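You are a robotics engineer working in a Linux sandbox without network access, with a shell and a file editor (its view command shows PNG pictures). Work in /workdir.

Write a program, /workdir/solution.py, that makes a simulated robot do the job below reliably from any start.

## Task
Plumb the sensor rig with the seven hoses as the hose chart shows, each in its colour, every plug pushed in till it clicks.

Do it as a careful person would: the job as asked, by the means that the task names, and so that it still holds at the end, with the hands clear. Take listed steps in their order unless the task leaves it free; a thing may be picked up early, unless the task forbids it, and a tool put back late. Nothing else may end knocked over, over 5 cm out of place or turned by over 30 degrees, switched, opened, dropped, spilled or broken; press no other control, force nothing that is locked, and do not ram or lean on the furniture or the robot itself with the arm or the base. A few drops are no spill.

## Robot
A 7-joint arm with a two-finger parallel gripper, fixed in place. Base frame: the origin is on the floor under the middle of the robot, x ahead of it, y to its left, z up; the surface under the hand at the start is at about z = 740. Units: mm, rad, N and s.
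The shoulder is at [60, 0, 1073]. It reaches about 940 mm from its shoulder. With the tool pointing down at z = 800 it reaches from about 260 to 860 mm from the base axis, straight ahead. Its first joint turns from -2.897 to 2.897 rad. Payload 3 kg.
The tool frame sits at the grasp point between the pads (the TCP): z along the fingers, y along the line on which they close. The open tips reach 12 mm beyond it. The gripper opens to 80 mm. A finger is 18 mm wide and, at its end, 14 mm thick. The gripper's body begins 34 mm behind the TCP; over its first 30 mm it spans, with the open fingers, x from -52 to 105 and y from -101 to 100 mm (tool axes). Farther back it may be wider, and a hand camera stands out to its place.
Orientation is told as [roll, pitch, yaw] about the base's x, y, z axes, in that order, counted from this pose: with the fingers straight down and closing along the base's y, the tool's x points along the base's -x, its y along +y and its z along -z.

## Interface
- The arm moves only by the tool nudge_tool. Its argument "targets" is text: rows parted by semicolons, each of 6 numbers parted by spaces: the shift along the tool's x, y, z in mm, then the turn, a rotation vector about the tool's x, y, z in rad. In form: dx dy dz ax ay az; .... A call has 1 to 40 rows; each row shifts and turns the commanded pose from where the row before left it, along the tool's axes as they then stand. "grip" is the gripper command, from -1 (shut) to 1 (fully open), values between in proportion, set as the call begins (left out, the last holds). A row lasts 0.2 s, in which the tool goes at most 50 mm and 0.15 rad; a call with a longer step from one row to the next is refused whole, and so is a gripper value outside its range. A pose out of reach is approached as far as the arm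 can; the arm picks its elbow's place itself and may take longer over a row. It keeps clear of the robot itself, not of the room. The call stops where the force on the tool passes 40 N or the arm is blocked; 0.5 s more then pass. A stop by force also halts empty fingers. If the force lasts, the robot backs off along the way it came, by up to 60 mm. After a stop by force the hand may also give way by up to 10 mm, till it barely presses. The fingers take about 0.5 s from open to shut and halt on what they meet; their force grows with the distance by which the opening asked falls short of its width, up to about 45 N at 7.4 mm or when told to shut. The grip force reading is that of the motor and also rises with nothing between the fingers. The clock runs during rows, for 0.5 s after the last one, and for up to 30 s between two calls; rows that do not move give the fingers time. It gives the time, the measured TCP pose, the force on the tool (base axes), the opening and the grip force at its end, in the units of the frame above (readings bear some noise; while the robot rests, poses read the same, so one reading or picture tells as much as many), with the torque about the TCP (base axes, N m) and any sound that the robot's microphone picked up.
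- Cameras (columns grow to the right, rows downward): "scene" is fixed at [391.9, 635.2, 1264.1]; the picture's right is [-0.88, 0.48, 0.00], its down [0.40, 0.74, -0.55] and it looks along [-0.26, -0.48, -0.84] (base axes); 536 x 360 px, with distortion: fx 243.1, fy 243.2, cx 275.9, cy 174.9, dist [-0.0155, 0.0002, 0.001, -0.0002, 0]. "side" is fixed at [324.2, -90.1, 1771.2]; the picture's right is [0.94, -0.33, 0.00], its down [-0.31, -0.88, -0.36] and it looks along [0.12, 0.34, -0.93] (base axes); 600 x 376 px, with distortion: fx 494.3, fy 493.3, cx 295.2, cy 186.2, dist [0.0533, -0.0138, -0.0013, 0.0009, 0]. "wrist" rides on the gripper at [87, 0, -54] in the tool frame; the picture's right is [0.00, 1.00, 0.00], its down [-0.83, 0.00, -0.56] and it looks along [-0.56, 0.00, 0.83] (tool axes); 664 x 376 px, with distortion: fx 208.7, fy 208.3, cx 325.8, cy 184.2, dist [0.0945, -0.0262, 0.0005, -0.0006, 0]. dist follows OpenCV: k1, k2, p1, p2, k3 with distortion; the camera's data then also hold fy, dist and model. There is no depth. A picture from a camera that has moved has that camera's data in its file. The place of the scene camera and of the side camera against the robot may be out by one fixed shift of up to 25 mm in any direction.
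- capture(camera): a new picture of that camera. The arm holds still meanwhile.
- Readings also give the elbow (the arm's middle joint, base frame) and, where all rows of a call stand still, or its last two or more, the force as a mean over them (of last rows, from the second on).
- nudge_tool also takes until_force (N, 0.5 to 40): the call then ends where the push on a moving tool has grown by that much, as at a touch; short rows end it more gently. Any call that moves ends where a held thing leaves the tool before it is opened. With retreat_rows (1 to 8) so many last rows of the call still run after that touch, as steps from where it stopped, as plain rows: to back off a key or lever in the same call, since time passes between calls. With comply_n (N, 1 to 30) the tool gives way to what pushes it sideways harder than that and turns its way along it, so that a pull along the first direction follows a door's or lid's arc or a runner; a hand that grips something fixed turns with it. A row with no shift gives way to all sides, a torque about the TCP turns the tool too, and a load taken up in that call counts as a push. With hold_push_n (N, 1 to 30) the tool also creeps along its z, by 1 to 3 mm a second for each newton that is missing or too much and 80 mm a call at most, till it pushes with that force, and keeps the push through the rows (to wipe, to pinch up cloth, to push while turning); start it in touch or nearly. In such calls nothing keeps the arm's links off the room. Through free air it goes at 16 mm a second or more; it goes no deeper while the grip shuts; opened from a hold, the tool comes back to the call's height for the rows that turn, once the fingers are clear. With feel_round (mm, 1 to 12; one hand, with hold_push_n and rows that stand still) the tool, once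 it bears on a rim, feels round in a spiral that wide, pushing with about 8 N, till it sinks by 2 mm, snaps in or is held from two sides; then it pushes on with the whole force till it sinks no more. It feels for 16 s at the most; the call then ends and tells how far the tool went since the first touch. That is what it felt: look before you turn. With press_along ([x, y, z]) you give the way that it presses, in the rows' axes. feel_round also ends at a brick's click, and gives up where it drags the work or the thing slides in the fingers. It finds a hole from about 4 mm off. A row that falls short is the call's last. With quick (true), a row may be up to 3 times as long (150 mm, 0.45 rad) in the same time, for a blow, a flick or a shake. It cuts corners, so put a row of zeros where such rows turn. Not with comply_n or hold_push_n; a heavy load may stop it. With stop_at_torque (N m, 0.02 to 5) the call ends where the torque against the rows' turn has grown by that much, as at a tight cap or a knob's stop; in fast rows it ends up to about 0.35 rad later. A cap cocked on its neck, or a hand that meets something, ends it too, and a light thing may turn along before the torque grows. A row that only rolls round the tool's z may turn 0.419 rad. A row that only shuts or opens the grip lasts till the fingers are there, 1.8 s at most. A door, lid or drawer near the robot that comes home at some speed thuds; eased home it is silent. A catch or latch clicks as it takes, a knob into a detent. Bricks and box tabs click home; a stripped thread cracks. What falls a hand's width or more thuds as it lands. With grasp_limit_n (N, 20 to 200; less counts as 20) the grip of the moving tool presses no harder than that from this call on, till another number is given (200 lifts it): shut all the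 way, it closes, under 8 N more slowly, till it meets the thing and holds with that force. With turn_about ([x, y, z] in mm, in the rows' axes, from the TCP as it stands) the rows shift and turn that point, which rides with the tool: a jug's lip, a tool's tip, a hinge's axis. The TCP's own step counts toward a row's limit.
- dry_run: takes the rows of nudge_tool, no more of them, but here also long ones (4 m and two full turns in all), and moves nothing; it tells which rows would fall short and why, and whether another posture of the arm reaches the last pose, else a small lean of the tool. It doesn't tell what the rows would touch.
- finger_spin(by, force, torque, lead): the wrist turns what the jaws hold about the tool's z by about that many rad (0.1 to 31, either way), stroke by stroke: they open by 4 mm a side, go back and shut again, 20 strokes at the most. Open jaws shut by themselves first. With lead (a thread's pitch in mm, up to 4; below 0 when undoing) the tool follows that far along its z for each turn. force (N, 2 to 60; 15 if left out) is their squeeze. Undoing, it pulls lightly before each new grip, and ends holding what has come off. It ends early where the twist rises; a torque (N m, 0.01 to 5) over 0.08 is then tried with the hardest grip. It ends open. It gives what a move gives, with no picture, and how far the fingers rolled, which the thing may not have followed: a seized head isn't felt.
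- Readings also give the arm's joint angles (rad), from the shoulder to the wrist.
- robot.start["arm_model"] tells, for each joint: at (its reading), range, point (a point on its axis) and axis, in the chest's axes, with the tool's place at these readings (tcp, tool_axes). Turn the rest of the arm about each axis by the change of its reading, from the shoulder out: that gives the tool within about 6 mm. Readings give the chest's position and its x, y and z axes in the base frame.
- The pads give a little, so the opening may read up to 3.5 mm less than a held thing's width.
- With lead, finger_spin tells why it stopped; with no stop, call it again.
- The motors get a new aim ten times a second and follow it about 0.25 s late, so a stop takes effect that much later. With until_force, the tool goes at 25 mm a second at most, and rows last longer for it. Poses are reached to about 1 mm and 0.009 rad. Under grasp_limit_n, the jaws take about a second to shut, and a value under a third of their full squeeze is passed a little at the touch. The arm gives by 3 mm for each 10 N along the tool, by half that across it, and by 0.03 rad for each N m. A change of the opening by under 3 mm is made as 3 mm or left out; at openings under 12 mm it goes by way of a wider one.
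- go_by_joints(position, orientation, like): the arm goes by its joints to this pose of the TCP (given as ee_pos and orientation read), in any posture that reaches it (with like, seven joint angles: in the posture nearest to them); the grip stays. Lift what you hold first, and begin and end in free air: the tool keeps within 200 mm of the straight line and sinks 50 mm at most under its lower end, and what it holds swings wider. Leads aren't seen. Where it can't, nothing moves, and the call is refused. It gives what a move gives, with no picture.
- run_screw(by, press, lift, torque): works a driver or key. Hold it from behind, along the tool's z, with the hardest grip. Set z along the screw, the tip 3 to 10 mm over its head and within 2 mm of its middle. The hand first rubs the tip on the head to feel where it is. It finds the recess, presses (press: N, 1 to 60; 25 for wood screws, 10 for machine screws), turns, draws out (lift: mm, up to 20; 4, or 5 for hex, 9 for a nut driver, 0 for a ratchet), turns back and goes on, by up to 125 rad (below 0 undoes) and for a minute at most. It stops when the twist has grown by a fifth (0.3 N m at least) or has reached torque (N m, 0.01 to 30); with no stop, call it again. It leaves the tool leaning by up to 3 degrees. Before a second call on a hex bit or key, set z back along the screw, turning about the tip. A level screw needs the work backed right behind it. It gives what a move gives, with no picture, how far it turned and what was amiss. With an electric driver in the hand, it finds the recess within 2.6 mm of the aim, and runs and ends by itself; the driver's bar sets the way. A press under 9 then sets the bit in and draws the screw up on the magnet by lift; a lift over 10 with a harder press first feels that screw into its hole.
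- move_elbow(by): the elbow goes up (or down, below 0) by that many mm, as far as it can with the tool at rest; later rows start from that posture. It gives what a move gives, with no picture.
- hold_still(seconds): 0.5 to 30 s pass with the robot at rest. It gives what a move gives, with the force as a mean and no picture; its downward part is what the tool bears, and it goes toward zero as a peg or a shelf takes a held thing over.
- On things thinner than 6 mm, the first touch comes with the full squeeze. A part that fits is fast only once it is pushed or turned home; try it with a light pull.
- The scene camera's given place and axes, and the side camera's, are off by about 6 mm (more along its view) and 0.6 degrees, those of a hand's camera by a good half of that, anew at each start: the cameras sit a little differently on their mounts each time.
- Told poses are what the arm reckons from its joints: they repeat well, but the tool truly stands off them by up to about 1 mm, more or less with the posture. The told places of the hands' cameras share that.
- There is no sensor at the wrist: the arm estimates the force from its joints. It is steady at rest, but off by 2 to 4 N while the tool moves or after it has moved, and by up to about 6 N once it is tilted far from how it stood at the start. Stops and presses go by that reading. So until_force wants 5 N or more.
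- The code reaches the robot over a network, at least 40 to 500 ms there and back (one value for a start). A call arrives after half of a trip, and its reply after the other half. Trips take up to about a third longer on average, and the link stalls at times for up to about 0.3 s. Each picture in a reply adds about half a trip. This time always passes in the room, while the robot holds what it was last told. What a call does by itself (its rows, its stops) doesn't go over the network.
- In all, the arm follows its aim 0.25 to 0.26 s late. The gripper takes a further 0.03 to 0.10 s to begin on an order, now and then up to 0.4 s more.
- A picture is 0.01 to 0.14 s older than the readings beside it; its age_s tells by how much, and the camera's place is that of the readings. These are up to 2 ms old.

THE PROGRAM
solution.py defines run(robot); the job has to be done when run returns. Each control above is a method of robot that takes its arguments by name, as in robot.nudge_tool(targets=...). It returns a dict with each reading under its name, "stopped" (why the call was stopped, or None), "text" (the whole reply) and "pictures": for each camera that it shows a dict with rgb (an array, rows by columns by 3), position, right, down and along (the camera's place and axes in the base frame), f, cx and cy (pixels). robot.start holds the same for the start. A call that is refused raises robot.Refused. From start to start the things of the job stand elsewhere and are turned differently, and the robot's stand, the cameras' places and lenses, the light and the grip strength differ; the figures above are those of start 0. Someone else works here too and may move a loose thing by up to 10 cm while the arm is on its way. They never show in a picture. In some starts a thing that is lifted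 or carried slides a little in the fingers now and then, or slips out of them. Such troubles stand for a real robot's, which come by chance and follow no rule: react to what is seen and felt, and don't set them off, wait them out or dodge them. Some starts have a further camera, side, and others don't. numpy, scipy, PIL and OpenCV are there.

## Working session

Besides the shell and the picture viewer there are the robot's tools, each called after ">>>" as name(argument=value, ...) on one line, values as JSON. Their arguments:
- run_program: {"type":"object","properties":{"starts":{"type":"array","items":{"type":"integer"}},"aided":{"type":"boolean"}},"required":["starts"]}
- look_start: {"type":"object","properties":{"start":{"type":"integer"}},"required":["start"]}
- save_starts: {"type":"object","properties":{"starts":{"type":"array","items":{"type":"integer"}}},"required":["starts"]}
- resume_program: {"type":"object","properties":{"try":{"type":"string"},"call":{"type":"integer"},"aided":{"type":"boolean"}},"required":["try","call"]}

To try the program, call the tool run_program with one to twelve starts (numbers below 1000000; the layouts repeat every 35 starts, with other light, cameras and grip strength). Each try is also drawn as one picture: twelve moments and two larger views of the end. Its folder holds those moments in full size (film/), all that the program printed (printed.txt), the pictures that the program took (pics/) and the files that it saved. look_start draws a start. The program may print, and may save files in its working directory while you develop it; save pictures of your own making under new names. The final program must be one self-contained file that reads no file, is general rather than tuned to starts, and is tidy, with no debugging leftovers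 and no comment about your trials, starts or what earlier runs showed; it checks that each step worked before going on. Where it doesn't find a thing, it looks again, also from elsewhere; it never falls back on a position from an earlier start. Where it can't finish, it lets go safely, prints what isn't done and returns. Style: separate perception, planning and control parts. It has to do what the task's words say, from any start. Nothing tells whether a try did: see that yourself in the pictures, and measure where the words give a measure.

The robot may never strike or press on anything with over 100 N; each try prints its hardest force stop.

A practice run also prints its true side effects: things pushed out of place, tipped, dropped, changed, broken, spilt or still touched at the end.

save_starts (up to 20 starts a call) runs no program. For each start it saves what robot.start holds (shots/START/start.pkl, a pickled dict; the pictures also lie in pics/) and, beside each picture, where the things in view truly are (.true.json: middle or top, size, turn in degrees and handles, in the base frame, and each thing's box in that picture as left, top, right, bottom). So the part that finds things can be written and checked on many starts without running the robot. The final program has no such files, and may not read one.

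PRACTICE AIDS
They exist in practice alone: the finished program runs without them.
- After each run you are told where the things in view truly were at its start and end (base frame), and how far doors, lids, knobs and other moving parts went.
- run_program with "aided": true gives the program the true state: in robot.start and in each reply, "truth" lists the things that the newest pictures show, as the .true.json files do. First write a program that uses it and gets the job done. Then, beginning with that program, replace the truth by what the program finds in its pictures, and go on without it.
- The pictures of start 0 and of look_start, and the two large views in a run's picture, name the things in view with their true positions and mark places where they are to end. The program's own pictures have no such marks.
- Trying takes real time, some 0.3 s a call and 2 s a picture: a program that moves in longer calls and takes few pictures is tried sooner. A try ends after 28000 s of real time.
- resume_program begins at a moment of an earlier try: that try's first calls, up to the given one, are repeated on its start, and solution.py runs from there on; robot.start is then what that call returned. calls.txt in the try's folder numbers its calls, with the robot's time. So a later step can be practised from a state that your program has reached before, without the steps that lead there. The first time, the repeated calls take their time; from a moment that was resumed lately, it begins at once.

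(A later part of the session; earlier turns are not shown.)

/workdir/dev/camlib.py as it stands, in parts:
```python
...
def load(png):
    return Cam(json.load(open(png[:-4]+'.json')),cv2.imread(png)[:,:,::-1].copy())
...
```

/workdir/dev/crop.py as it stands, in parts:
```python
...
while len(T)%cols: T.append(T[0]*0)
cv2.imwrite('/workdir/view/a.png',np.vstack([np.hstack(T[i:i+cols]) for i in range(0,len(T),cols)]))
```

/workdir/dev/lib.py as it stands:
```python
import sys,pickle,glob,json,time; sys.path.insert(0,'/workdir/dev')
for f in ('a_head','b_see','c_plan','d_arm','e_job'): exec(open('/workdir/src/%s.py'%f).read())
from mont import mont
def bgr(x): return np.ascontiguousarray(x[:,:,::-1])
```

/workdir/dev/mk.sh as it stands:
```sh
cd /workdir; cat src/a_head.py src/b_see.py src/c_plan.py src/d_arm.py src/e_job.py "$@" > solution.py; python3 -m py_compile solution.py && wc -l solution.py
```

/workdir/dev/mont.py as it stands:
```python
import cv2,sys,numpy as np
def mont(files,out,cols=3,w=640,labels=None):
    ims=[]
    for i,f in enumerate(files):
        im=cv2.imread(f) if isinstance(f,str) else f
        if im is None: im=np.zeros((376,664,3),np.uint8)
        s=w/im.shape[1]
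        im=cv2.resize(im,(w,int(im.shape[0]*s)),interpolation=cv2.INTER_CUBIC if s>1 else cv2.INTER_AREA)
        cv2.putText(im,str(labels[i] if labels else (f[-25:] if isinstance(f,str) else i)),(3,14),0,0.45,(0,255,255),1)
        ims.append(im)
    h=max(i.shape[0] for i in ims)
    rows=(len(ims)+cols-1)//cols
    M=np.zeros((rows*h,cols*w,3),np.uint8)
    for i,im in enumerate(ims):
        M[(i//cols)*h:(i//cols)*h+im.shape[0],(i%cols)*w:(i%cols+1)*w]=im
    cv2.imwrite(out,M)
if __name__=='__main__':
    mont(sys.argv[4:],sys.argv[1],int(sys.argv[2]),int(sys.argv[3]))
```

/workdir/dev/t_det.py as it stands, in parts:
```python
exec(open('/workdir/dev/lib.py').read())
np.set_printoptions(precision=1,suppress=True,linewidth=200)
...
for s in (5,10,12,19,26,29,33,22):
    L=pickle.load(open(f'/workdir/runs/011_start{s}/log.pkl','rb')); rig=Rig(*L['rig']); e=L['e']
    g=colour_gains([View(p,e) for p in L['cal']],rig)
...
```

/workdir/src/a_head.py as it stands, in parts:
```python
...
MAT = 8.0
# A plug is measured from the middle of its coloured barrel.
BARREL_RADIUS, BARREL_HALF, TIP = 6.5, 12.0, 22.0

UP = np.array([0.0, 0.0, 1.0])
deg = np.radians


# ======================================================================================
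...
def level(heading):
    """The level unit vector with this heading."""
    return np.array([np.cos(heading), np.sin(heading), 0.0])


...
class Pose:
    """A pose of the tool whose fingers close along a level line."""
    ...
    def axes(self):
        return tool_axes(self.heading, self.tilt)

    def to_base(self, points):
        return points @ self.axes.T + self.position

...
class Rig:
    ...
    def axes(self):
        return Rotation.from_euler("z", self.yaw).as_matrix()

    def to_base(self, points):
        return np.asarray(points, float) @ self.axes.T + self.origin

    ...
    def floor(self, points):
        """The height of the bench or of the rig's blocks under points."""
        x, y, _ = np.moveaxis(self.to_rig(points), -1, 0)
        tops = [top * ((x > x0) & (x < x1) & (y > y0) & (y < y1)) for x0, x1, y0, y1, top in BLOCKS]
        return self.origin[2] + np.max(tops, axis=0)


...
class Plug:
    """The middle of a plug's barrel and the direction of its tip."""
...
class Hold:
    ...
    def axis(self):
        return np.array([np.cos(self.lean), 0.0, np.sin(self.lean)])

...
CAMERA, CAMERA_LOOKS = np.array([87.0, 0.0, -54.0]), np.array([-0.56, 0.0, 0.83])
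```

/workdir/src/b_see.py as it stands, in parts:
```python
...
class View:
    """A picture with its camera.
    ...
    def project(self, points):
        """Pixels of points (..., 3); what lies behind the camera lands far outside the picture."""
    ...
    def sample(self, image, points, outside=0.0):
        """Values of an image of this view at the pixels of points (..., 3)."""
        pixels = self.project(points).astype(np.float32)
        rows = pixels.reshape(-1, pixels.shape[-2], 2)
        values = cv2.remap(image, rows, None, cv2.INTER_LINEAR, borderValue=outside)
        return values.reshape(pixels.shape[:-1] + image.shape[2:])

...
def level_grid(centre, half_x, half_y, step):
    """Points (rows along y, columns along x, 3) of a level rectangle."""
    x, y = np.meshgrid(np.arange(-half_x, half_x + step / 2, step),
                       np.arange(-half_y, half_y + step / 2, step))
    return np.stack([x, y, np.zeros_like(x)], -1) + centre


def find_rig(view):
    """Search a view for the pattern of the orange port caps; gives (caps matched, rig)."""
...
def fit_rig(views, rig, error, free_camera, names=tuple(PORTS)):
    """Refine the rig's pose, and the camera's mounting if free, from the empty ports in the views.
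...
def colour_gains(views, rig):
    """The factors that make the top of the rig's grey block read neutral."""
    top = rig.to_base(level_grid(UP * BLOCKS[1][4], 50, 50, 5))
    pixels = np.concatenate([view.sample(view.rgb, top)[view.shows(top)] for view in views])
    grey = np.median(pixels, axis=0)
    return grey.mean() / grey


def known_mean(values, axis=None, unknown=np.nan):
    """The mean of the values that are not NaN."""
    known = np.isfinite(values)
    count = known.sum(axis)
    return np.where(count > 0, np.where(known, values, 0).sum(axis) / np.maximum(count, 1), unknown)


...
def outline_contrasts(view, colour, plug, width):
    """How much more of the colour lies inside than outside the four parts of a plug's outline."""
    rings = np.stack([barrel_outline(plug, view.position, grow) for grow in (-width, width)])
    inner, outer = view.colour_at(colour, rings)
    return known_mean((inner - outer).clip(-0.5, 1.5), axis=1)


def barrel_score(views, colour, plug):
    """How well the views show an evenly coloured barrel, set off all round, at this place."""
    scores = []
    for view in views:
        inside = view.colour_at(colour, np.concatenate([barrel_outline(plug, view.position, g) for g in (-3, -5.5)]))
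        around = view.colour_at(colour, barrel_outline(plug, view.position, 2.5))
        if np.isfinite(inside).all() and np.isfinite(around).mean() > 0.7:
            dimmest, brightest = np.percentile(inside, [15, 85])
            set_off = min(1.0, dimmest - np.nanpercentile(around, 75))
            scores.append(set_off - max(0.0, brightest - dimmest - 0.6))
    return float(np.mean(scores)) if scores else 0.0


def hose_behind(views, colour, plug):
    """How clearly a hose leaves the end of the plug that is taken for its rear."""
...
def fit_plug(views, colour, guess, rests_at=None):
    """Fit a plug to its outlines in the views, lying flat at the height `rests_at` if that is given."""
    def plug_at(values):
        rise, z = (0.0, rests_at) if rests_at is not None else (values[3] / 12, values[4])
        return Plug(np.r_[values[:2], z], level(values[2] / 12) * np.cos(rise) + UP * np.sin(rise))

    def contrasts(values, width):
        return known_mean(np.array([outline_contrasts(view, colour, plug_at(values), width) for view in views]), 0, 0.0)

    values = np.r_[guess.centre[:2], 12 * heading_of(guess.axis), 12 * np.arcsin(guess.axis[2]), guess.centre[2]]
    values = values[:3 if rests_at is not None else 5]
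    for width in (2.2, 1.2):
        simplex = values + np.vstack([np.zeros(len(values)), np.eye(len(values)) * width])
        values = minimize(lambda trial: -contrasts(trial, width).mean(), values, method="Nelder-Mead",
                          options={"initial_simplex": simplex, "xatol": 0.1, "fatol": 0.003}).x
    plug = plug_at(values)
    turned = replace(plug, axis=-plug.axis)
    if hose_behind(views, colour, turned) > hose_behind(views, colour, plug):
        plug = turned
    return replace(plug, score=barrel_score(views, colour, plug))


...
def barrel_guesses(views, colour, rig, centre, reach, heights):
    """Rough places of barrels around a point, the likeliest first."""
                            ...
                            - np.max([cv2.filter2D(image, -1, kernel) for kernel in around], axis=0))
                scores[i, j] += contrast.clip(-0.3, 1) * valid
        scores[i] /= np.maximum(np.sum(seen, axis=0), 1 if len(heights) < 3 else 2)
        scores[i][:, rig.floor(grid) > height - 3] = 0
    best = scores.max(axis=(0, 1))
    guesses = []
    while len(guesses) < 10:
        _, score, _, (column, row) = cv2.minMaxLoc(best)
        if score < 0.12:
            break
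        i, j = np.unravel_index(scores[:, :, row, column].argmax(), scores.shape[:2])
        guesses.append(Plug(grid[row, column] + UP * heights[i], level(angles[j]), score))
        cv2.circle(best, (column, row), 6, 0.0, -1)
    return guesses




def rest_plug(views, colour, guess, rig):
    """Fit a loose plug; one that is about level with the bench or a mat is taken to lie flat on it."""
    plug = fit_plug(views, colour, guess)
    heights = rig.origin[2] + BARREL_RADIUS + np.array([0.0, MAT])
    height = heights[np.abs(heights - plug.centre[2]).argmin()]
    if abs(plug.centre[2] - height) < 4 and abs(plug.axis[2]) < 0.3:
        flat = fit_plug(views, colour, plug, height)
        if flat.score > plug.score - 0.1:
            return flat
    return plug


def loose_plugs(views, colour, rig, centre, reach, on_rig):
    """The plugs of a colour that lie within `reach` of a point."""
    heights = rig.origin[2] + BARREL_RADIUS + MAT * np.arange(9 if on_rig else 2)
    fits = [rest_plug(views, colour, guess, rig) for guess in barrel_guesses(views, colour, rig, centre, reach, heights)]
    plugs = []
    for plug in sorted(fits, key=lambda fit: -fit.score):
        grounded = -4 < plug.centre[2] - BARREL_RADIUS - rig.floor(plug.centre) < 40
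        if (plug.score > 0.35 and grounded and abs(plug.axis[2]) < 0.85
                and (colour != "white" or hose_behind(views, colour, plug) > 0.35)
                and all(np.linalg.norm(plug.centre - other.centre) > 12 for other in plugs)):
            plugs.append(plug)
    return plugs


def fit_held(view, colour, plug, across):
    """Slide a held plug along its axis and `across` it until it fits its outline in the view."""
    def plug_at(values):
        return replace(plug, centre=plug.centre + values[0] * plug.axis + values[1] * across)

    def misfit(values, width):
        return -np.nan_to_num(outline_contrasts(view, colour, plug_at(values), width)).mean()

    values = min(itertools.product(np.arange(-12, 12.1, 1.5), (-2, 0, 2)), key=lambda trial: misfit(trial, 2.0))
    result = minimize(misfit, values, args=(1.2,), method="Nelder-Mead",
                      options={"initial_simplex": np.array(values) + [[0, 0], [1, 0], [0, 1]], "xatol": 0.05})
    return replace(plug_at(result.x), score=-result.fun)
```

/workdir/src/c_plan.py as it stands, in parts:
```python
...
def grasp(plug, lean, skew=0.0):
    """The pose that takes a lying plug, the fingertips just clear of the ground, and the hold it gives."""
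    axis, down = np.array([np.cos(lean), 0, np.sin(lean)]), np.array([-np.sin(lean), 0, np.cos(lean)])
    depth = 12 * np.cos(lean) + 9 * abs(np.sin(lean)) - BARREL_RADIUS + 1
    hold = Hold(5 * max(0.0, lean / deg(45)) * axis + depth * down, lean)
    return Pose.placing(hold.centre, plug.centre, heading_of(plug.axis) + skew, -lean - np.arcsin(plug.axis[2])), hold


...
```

```bash
cd /workdir && grep -v "pic \|#.* rim" runs/012_start0/log.txt | awk '$1>340' | uniq -f1 | cut -c1-150; echo; grep -v "pic \|#.* rim" runs/012_start5/log.txt | uniq -f1 | awk '$1<175 || $1>400' | cut -c1-220| grep -v "dry no" | head -50
```

```text
 342.4 loose_plugs  -> [Plug([ 70.4 157.9  18.7] h273 r-5 s0.85) Plug([ 34.7 157.8  14.5] h270 r0 s0.80)]
 353.9 pick  -> Plug([ 34.2 158.7  14.5] h270 r0 s1.00)
 353.9 plan_lay_out  -> [4 Plug([ 21.9 211.2  14.5] h78 r0 s0.00)]
 353.9 plan_insertion  -> Ins(Pose([-30.6 -32.8  83.4] h255 t20))
 365.2 lay_out  -> None
 365.2 rig moved [ 0.7 -0.9 -0. ] -0.15
 367.3 held slide -1.2 y 0.6 score 0.98 Hold([-3.1  0.  10.1] 45)
 379.9 push_home True
 383.0 insert [. 4 blue Ins(Pose([-30.3 -31.8  83.4] h255 t20))] -> None
 388.3 loose_plugs  -> [Plug([ 25.3 139.6  14.5] h32 r0 s0.92)]
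 388.3 pick TROUBLE the blue plug cannot be reached
 396.0 loose_plugs  -> [Plug([ 24.8 139.6  14.5] h33 r0 s0.91)]
 396.0 pick TROUBLE the blue plug cannot be reached
 402.5 loose_plugs  -> [Plug([ 24.4 140.2  16.6] h25 r-18 s0.95)]
 417.1 pick  -> Plug([ 23.6 140.1  17.6] h29 r-14 s0.87)
 417.1 plan_insertion  -> Ins(Pose([  26.2 -112.5   71.6] h285 t30))
 436.9 carry  -> None
 436.9 rig moved [-1.5  0.6 -0. ] 0.25
 439.1 held slide -0.1 y 0.4 score 0.48 Hold([-1.8  0.   9.8] 30)
 451.8 push_home True
 455.3 insert [. A blue Ins(Pose([  26.3 -114.1   71.6] h285 t30))] -> None
 455.3 plumb [. blue 4A] -> None

  19.3 loose_plugs  -> [Plug([-38.2 215.1  14.5] h265 r0 s0.96) Plug([ -0.1 211.7  14.5] h265 r0 s0.95)]
  19.3 loose_plugs  -> [Plug([-110.2  221.6   14.5] h265 r0 s0.99) Plug([-72.1 218.1  14.5] h265 r0 s0.98)]
  19.3 loose_plugs  -> [Plug([ 71.6 204.9  14.5] h85 r0 s0.88) Plug([ 33.7 208.4  14.5] h264 r0 s0.85)]
  19.3 loose_plugs  -> [Plug([150.9 201.8   6.5] h83 r0 s0.86)]
  30.9 loose_plugs  -> [Plug([  10.2 -285.4   14.5] h88 r0 s1.00) Plug([  62.7 -286.    14.5] h90 r0 s1.00) Plug([  99.  -285.7   17.6] h110 r27 s0.98) Plug([ -28.  -285.2   14.5] h88 r0 s0.98) Plug([ -80.3 -284.5   17.6
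  35.5 loose_plugs  -> [Plug([ -29.9 -285.2   18.9] h77 r-19 s1.00) Plug([-119.2 -284.9   17.6] h97 r28 s1.00) Plug([ -81.3 -285.    18. ] h100 r26 s1.00) Plug([   8.2 -285.1   18.3] h109 r24 s0.93)]
  47.2 pick  -> Plug([-118.  -285.6   15.6] h93 r26 s0.83)
  47.2 plan_set_down  -> Plug([-109.  -236.4   14.5] h93 r0 s0.00)
  54.1      #40 Pose([-108.9 -238.3   21.6] h93 t-15) F [0.0, -0.8, 1.1] 11.6  stopped in row 11: the force on the tool changed by as much as was asked; the commanded pose now lies on the row's line, as far along as the 
  56.2 set_down  -> None
  60.1 loose_plugs  -> [Plug([-110.8 -232.3   14.5] h96 r0 s1.00) Plug([ -67.  -234.5   14.5] h97 r0 s1.00) Plug([   9.7 -287.2   15.7] h105 r22 s1.00)]
  65.9 loose_plugs  -> [Plug([-109.8 -235.9   10.5] h90 r16 s1.00) Plug([ -65.6 -235.4   14.5] h93 r0 s1.00)]
  65.9 loose_plugs  -> []
  65.9 loose_plugs  -> [Plug([143.2 199.5  14.5] h264 r0 s0.89) Plug([105.8 203.3  13.9] h292 r-37 s0.76)]
  88.0 loose_plugs  -> [Plug([162.2 330.7  14.5] h97 r0 s0.49) Plug([152.1 172.9   6.5] h252 r0 s0.45) Plug([156.6 252.1  14.5] h84 r0 s0.37)]
  88.0 loose_plugs  -> [Plug([-38.9 214.3  16.2] h272 r-29 s0.95) Plug([ -0.3 211.   14.5] h264 r0 s0.93)]
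  88.0 loose_plugs  -> [Plug([ 69.6 204.4  17.1] h289 r-29 s0.89) Plug([ 33.5 208.1  14.5] h266 r0 s0.86)]
  88.0 loose_plugs  -> [Plug([-110.3  221.2   15.7] h266 r20 s0.98) Plug([-72.4 217.7  15.4] h267 r-28 s0.97)]
  88.0 loose_plugs  -> [Plug([104.6 201.7  15.6] h244 r25 s0.86) Plug([143.6 198.5  14.5] h267 r0 s0.84)]
 102.2 loose_plugs  -> [Plug([   9.8 -285.4   14.5] h89 r0 s1.00) Plug([  62.1 -285.5   14.5] h88 r0 s1.00) Plug([ -65.5 -235.8   14.5] h93 r0 s1.00) Plug([-109.7 -233.2    9.4] h92 r-0 s0.98) Plug([ 100.5 -285.7   14.5]
 102.2 loose_plugs  -> []
 138.6 loose_plugs  -> [Plug([162.9 316.3  14.5] h94 r0 s0.43)]
 138.6 loose_plugs  -> [Plug([ -0.5 211.8  14.5] h264 r0 s1.00) Plug([-38.6 215.3  14.5] h265 r0 s0.98)]
 138.6 loose_plugs  -> [Plug([ 33.5 208.8  14.5] h265 r0 s0.96) Plug([ 71.5 205.1  14.5] h264 r0 s0.95)]
 138.6 loose_plugs  -> [Plug([-110.7  221.8   14.5] h266 r0 s0.99) Plug([-72.6 218.4  14.5] h264 r0 s0.97)]
 138.6 loose_plugs  -> [Plug([143.5 198.7  14.5] h265 r0 s0.94) Plug([105.5 202.2  14.5] h265 r0 s0.92)]
 168.0      #88 Pose([166.8 317.9  23. ] h82 t-36) F [1.6, 0.0, 3.9] 27.4  stopped in row 4: the force on the tool changed by as much as was asked; the commanded pose now lies on the row's line, as far along as the tool 
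 169.9 pick TROUBLE the grasp missed the barrel
 401.5 push_home False
 403.1 insert TROUBLE the plug did not click into port B
 403.1 plan_set_down  -> Plug([  -4.1 -158.7   14.5] h260 r0 s0.00)
 406.4      #236 Pose([  -2.9 -153.2   51.5] h260 t-45) F [-2.7, 1.0, 12.7] 11.9  
 407.8      #237 Pose([  -2.7 -151.4   46.2] h259 t-45) F [-0.7, -1.8, 0.6] 11.9  stopped in row 4: the force on the tool changed by as much as was asked; the commanded pose now lies on the row's line, as far along as th
 409.9 set_down  -> None
 417.2 loose_plugs  -> []
 421.6 loose_plugs  -> [Plug([-109.3 -233.    13.6] h89 r18 s1.00) Plug([ -65.4 -234.9   14.5] h93 r0 s1.00)]
 421.6 loose_plugs  -> [Plug([  -5.  -162.6   39.2] h299 r-29 s0.98) Plug([63.5 33.7 31.2] h70 r-15 s0.58) Plug([39.  37.6 61.4] h183 r-4 s0.37)]
 421.6 loose_plugs  -> []
 421.6 loose_plugs  -> [Plug([108.  206.6  11.8] h275 r-27 s0.65)]
 421.6 pick TROUBLE the red plug cannot be reached
 444.4 loose_plugs  -> []
 448.8 loose_plugs  -> [Plug([ -65.5 -234.6   14.5] h92 r0 s1.00) Plug([-109.  -232.8   14.5] h92 r0 s0.99)]
 448.8 loose_plugs  -> [Plug([  -5.1 -162.2   39.5] h300 r-28 s0.97) Plug([66.8 30.1 23.7] h82 r4 s0.53) Plug([55.5 33.3 45.5] h65 r-20 s0.52) Plug([38.7 38.1 60.9] h183 r-0 s0.43)]
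 448.8 loose_plugs  -> []
 448.8 loose_plugs  -> [Plug([151.8 198.8  14.5] h262 r0 s0.92) Plug([106.2 205.1  14.5] h258 r0 s0.88)]
 448.8 pick TROUBLE the red plug cannot be reached
 472.1 loose_plugs  -> []
 477.2 loose_plugs  -> [Plug([-109.1 -233.1   14.5] h91 r0 s1.00) Plug([ -65.2 -235.3   14.5] h94 r0 s1.00) Plug([ 33.8 -54.9  43.8] h24 r43 s0.63)]
 477.2 loose_plugs  -> [Plug([  -4.7 -162.8   38.7] h299 r-27 s0.97) Plug([67.7 30.1 22.6] h80 r4 s0.49) Plug([57.6 22.3 38.1] h92 r19 s0.36)]
 477.2 loose_plugs  -> [Plug([ 68.5 201.6  20.7] h261 r8 s0.96)]
```

```bash
cd /workdir && cat > /tmp/t5.py <<'E'
exec(open('/workdir/dev/lib.py').read())
T=[]
for s in (22,26,29,19,12,5):
    L=pickle.load(open(f'/workdir/runs/011_start{s}/log.pkl','rb')); rig=Rig(*L['rig']); e=L['e']
    f,l=np.meshgrid(np.arange(400,-250,-2.),np.arange(500,-600,-2.),indexing='ij'); P=rig.to_base(np.stack([f,l,0*f],-1))
    v=View(L['cal'][1],e); im=bgr(v.sample(v.rgb,P))
    for x in (100,200,300): cv2.line(im,(0,(400-x)//2),(550,(400-x)//2),(0,255,255),1)
    for y in (-400,-200,0,200,400): cv2.line(im,((500-y)//2,0),((500-y)//2,325),(0,255,255),1)
    cv2.putText(im,str(s),(5,20),0,0.6,(0,0,255)); T.append(im)
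cv2.imwrite('view/a.png',np.vstack([np.hstack(T[:3]),np.hstack(T[3:])]))
E
python3 /tmp/t5.py; python3 dev/mont.py view/b.png 3 520 runs/012_start0/pics/{247,320,323}_wrist.png
```

```text
(no output)
```

View /workdir/view/a.png

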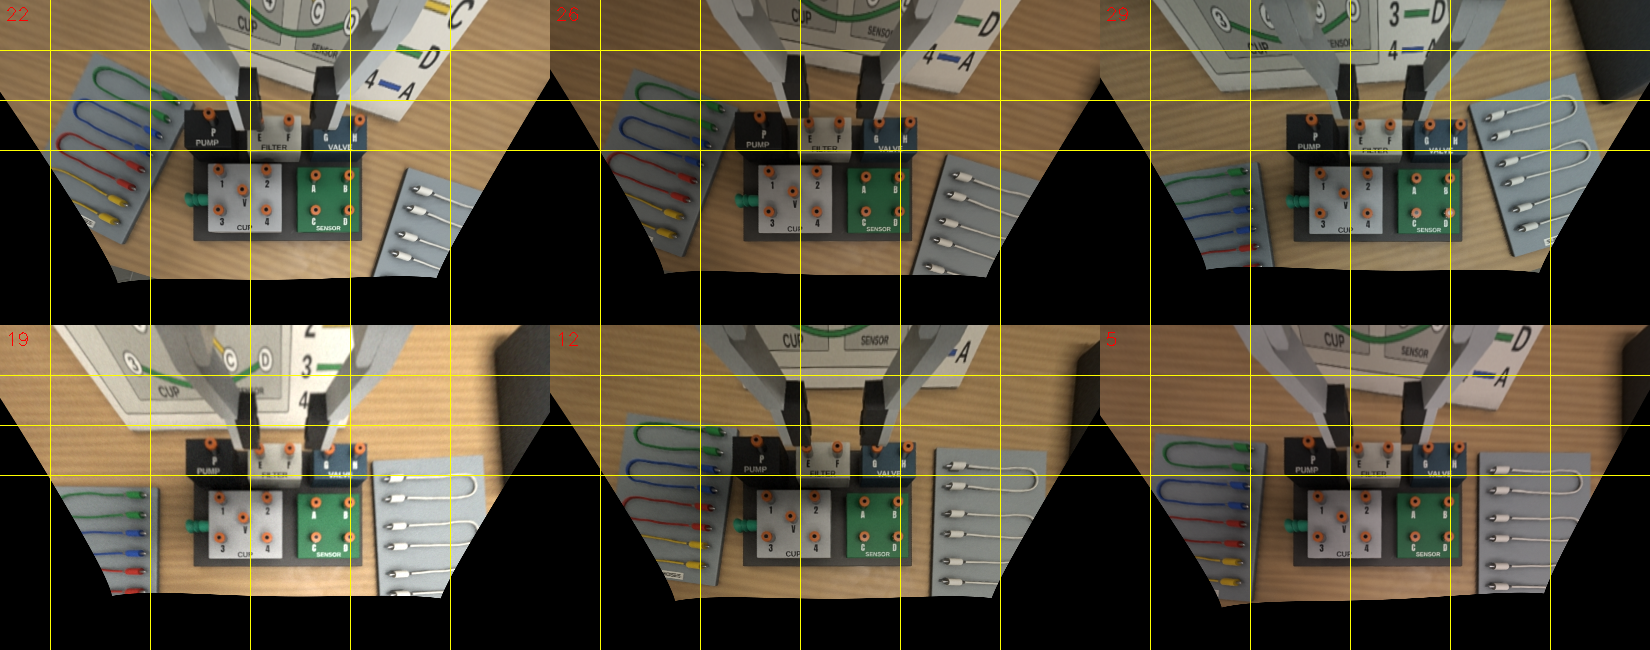

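View /workdir/view/b.png

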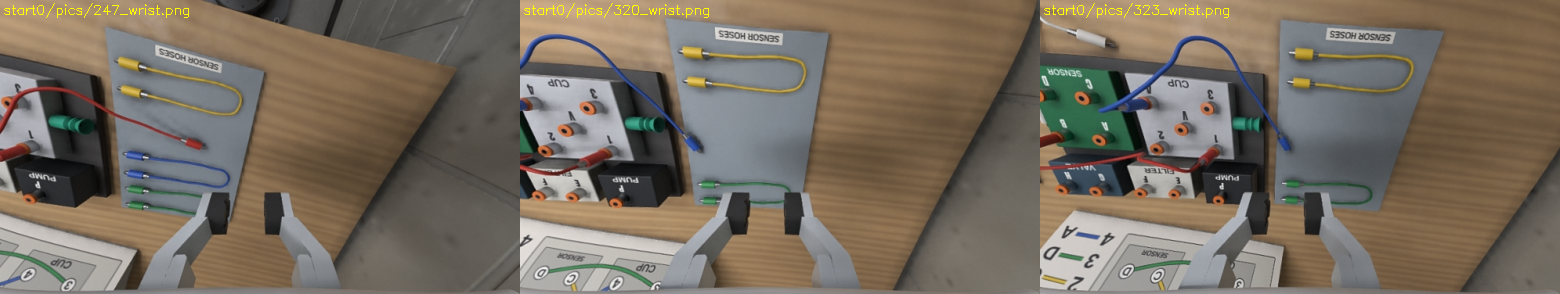

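```bash
cd /workdir && python3 - <<'E'
s=open('src/b_see.py').read()
s=s[:s.index("def rest_plug")]+'''def rest_plug(views, colour, guess, rig):
    """Fit a loose plug; one that is about level with the bench or a mat is taken to lie flat on it."""
    heights = rig.origin[2] + BARREL_RADIUS + np.array([0.0, MAT])
    if guess.centre[2] > heights[1] + 1:
        guess = fit_plug(views, colour, guess)
        if guess.centre[2] > heights[1] + 6:
            return guess
    return max((fit_plug(views, colour, guess, height) for height in heights),
               key=lambda plug: outline_match(views, colour, plug, 1.2))


def loose_plugs(views, colour, rig, centre, reach, on_rig):
    """The plugs of a colour that lie within `reach` of a point."""
    heights = rig.origin[2] + BARREL_RADIUS + MAT * np.arange(9 if on_rig else 2)
    plugs = []
    for guess in barrel_guesses(views, colour, rig, centre, reach, heights):
        if all(np.linalg.norm(guess.centre - other.centre) > 18 for other in plugs):
            plug = rest_plug(views, colour, guess, rig)
            grounded = -4 < plug.centre[2] - BARREL_RADIUS - rig.floor(plug.centre) < 40
            if (plug.score > 0.55 and grounded and abs(plug.axis[2]) < 0.85
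                    and (colour != "white" or hose_behind(views, colour, plug) > 0.35)
                    and all(np.linalg.norm(plug.centre - other.centre) > 12 for other in plugs)):
                plugs.append(plug)
    return plugs


def fit_held(view, plug, across):
    """Slide a held plug along its axis and `across` it until its edges lie on those in the view.

    In the hand's shade a plug may be darker or lighter than what is behind it, so any step in
    colour counts.
    """
    ends = np.array([PLUG_EDGES, PLUG_EDGES * [1, -1]]).reshape(-1, 2, 2)
    way = ends[:, 1] - ends[:, 0]
    normals = way[:, ::-1] * [1, -1] / np.linalg.norm(way, axis=1, keepdims=True)
    points = ends[:, :1] + way[:, None] * np.linspace(0, 1, 5)[:, None]
    image = cv2.GaussianBlur(np.log(view.rgb.astype(np.float32) + 15), (0, 0), 0.8)
    plane = np.array([plug.axis, across])
    best = np.zeros(2)
    for reach, step in (((13, 2.5), 0.5), ((0.6, 0.6), 0.1)):
        offsets = best + level_grid(np.zeros(3), *reach, step).reshape(-1, 3)[:, :2]
        sides = [view.sample(image, plug.centre + (offsets[:, None] + (points + side * normals[:, None]).reshape(-1, 2)) @ plane)
                 for side in (-0.6, 0.6)]
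        steps = (sides[0] - sides[1]).reshape(len(offsets), *points.shape[:2], 3).mean(axis=2)
        scores = np.tanh(np.linalg.norm(steps, axis=-1) / 0.5).mean(axis=1)
        best = offsets[scores.argmax()]
    return Plug(plug.centre + best @ plane, plug.axis, float(scores.max()))
'''
s=s.replace('''def barrel_score(''','''def outline_match(views, colour, plug, width):
    return known_mean(np.array([outline_contrasts(view, colour, plug, width) for view in views]), 0, 0.0).mean()


def barrel_score(''')
a=s.index("    def contrasts(values, width):"); b=s.index("    values = np.r_[guess.centre[:2]")
s=s[:a]+s[b:]
s=s.replace('''minimize(lambda trial: -contrasts(trial, width).mean(), values, method="Nelder-Mead",
                          options={''','''minimize(lambda trial: -outline_match(views, colour, plug_at(trial), width), values,
                          method="Nelder-Mead", options={''')
s=s.replace("if score < 0.12:","if score < 0.25:")
open('src/b_see.py','w').write(s)
h=open('src/a_head.py').read()
h=h.replace('''BARREL_RADIUS, BARREL_HALF, TIP = 6.5, 12.0, 22.0
''','''BARREL_RADIUS, BARREL_HALF, TIP = 6.5, 12.0, 22.0
# The edges of one half of a plug seen from its side, from (along, across) to (along, across).
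PLUG_EDGES = np.array([[(22, 0), (21, 2)], [(19, 3), (13.5, 3)], [(12.4, 0), (12.4, 2)], [(12.4, 3.8), (12.2, 5.6)],
                       [(11, 6.5), (4, 6.5)], [(3, 6.5), (-11, 6.5)], [(-12.2, 5.8), (-12.4, 4.5)],
                       [(-12.4, 3), (-12.4, 0)], [(-13.5, 3.9), (-19, 3)], [(-20.2, 2), (-20.2, 0)]])
''')
open('src/a_head.py','w').write(h)
E
cat >> dev/lib.py <<'E'
_C=np.column_stack([[0,1,0],[-0.83,0,-0.56],[-0.56,0,0.83]]); _C=_C/np.linalg.norm(_C,axis=0)
def pic(run,n):
    f='/workdir/runs/%s/pics/%03d_wrist'%(run,n); p=json.load(open(f+'.json')); p['rgb']=bgr(cv2.imread(f+'.png')); return p
def pics(run): return [int(f[-13:-10]) for f in sorted(glob.glob('/workdir/runs/%s/pics/*_wrist.png'%run))]
def pose_of(p):
    T=np.column_stack([p[k] for k in ('right','down','along')])@_C.T
    return Pose(np.array(p['position'])-T@CAMERA,np.arctan2(T[0,1],-T[1,1]),np.arctan2(-T[2,0],-T[2,2]))
def calib(run):
    V=[View(pic(run,n)) for n in pics(run)[1:5]]; rig=max((find_rig(v) for v in V[:2]),key=lambda f:f[0])[1]
    rig,e,n=fit_rig(V,rig,np.zeros(6),True); return rig,e,colour_gains(V,rig)
np.set_printoptions(precision=1,suppress=True,linewidth=200)
E
cat > /tmp/t6.py <<'E'
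exec(open('/workdir/dev/lib.py').read())
T=[]
for run in ('012_start0','012_start5'):
    rig,e,g=calib(run)
    for n in pics(run)[5:]:
        p=pic(run,n); P=pose_of(p)
        if P.tilt>deg(15) and P.position[2]<870:
            v=View(p,e,g); lean=deg(45) if P.tilt<deg(22) else deg(40) if P.tilt<deg(27) else deg(30); _,h=grasp(Plug(np.zeros(3),level(0)),lean)
            pl=Plug(P.to_base(h.centre),P.axes@h.axis); t=time.time(); r=fit_held(v,pl,P.axes[:,1]); d=r.centre-pl.centre
            print(run,n,'%.1f %.1f %.2f'%(d@pl.axis,d@P.axes[:,1],r.score),'%.2fs'%(time.time()-t))
            im=cv2.resize(bgr(p['rgb'])[190:330,275:375],None,fx=2.5,fy=2.5,interpolation=cv2.INTER_CUBIC)
            for ed in np.array([PLUG_EDGES, PLUG_EDGES * [1, -1]]).reshape(-1,2,2):
                u=((v.project(r.centre+ed@np.array([pl.axis,P.axes[:,1]]))-[275,190]+0.5)*2.5-0.5).round().astype(int); cv2.line(im,tuple(u[0].tolist()),tuple(u[1].tolist()),(0,255,255))
            T.append(im)
cv2.imwrite('view/a.png',np.vstack([np.hstack(T[:6]),np.hstack((T[6:]+[T[0]*0])[:6])]))
E
python3 /tmp/t6.py
```

```text
012_start0 81 2.1 -0.2 0.56 0.02s
012_start0 119 0.1 -0.2 0.54 0.02s
012_start0 155 1.9 0.1 0.57 0.02s
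012_start0 231 -0.6 -0.6 0.75 0.02s
012_start0 265 -2.5 -0.2 0.82 0.02s
012_start0 304 -1.1 -0.4 0.69 0.02s
012_start0 357 -0.4 -0.5 0.59 0.02s
012_start5 222 -0.7 0.7 0.75 0.02s
012_start5 253 -1.3 0.5 0.76 0.02s
012_start5 341 -1.6 0.5 0.76 0.02s
012_start5 373 4.7 0.7 0.61 0.02s
```

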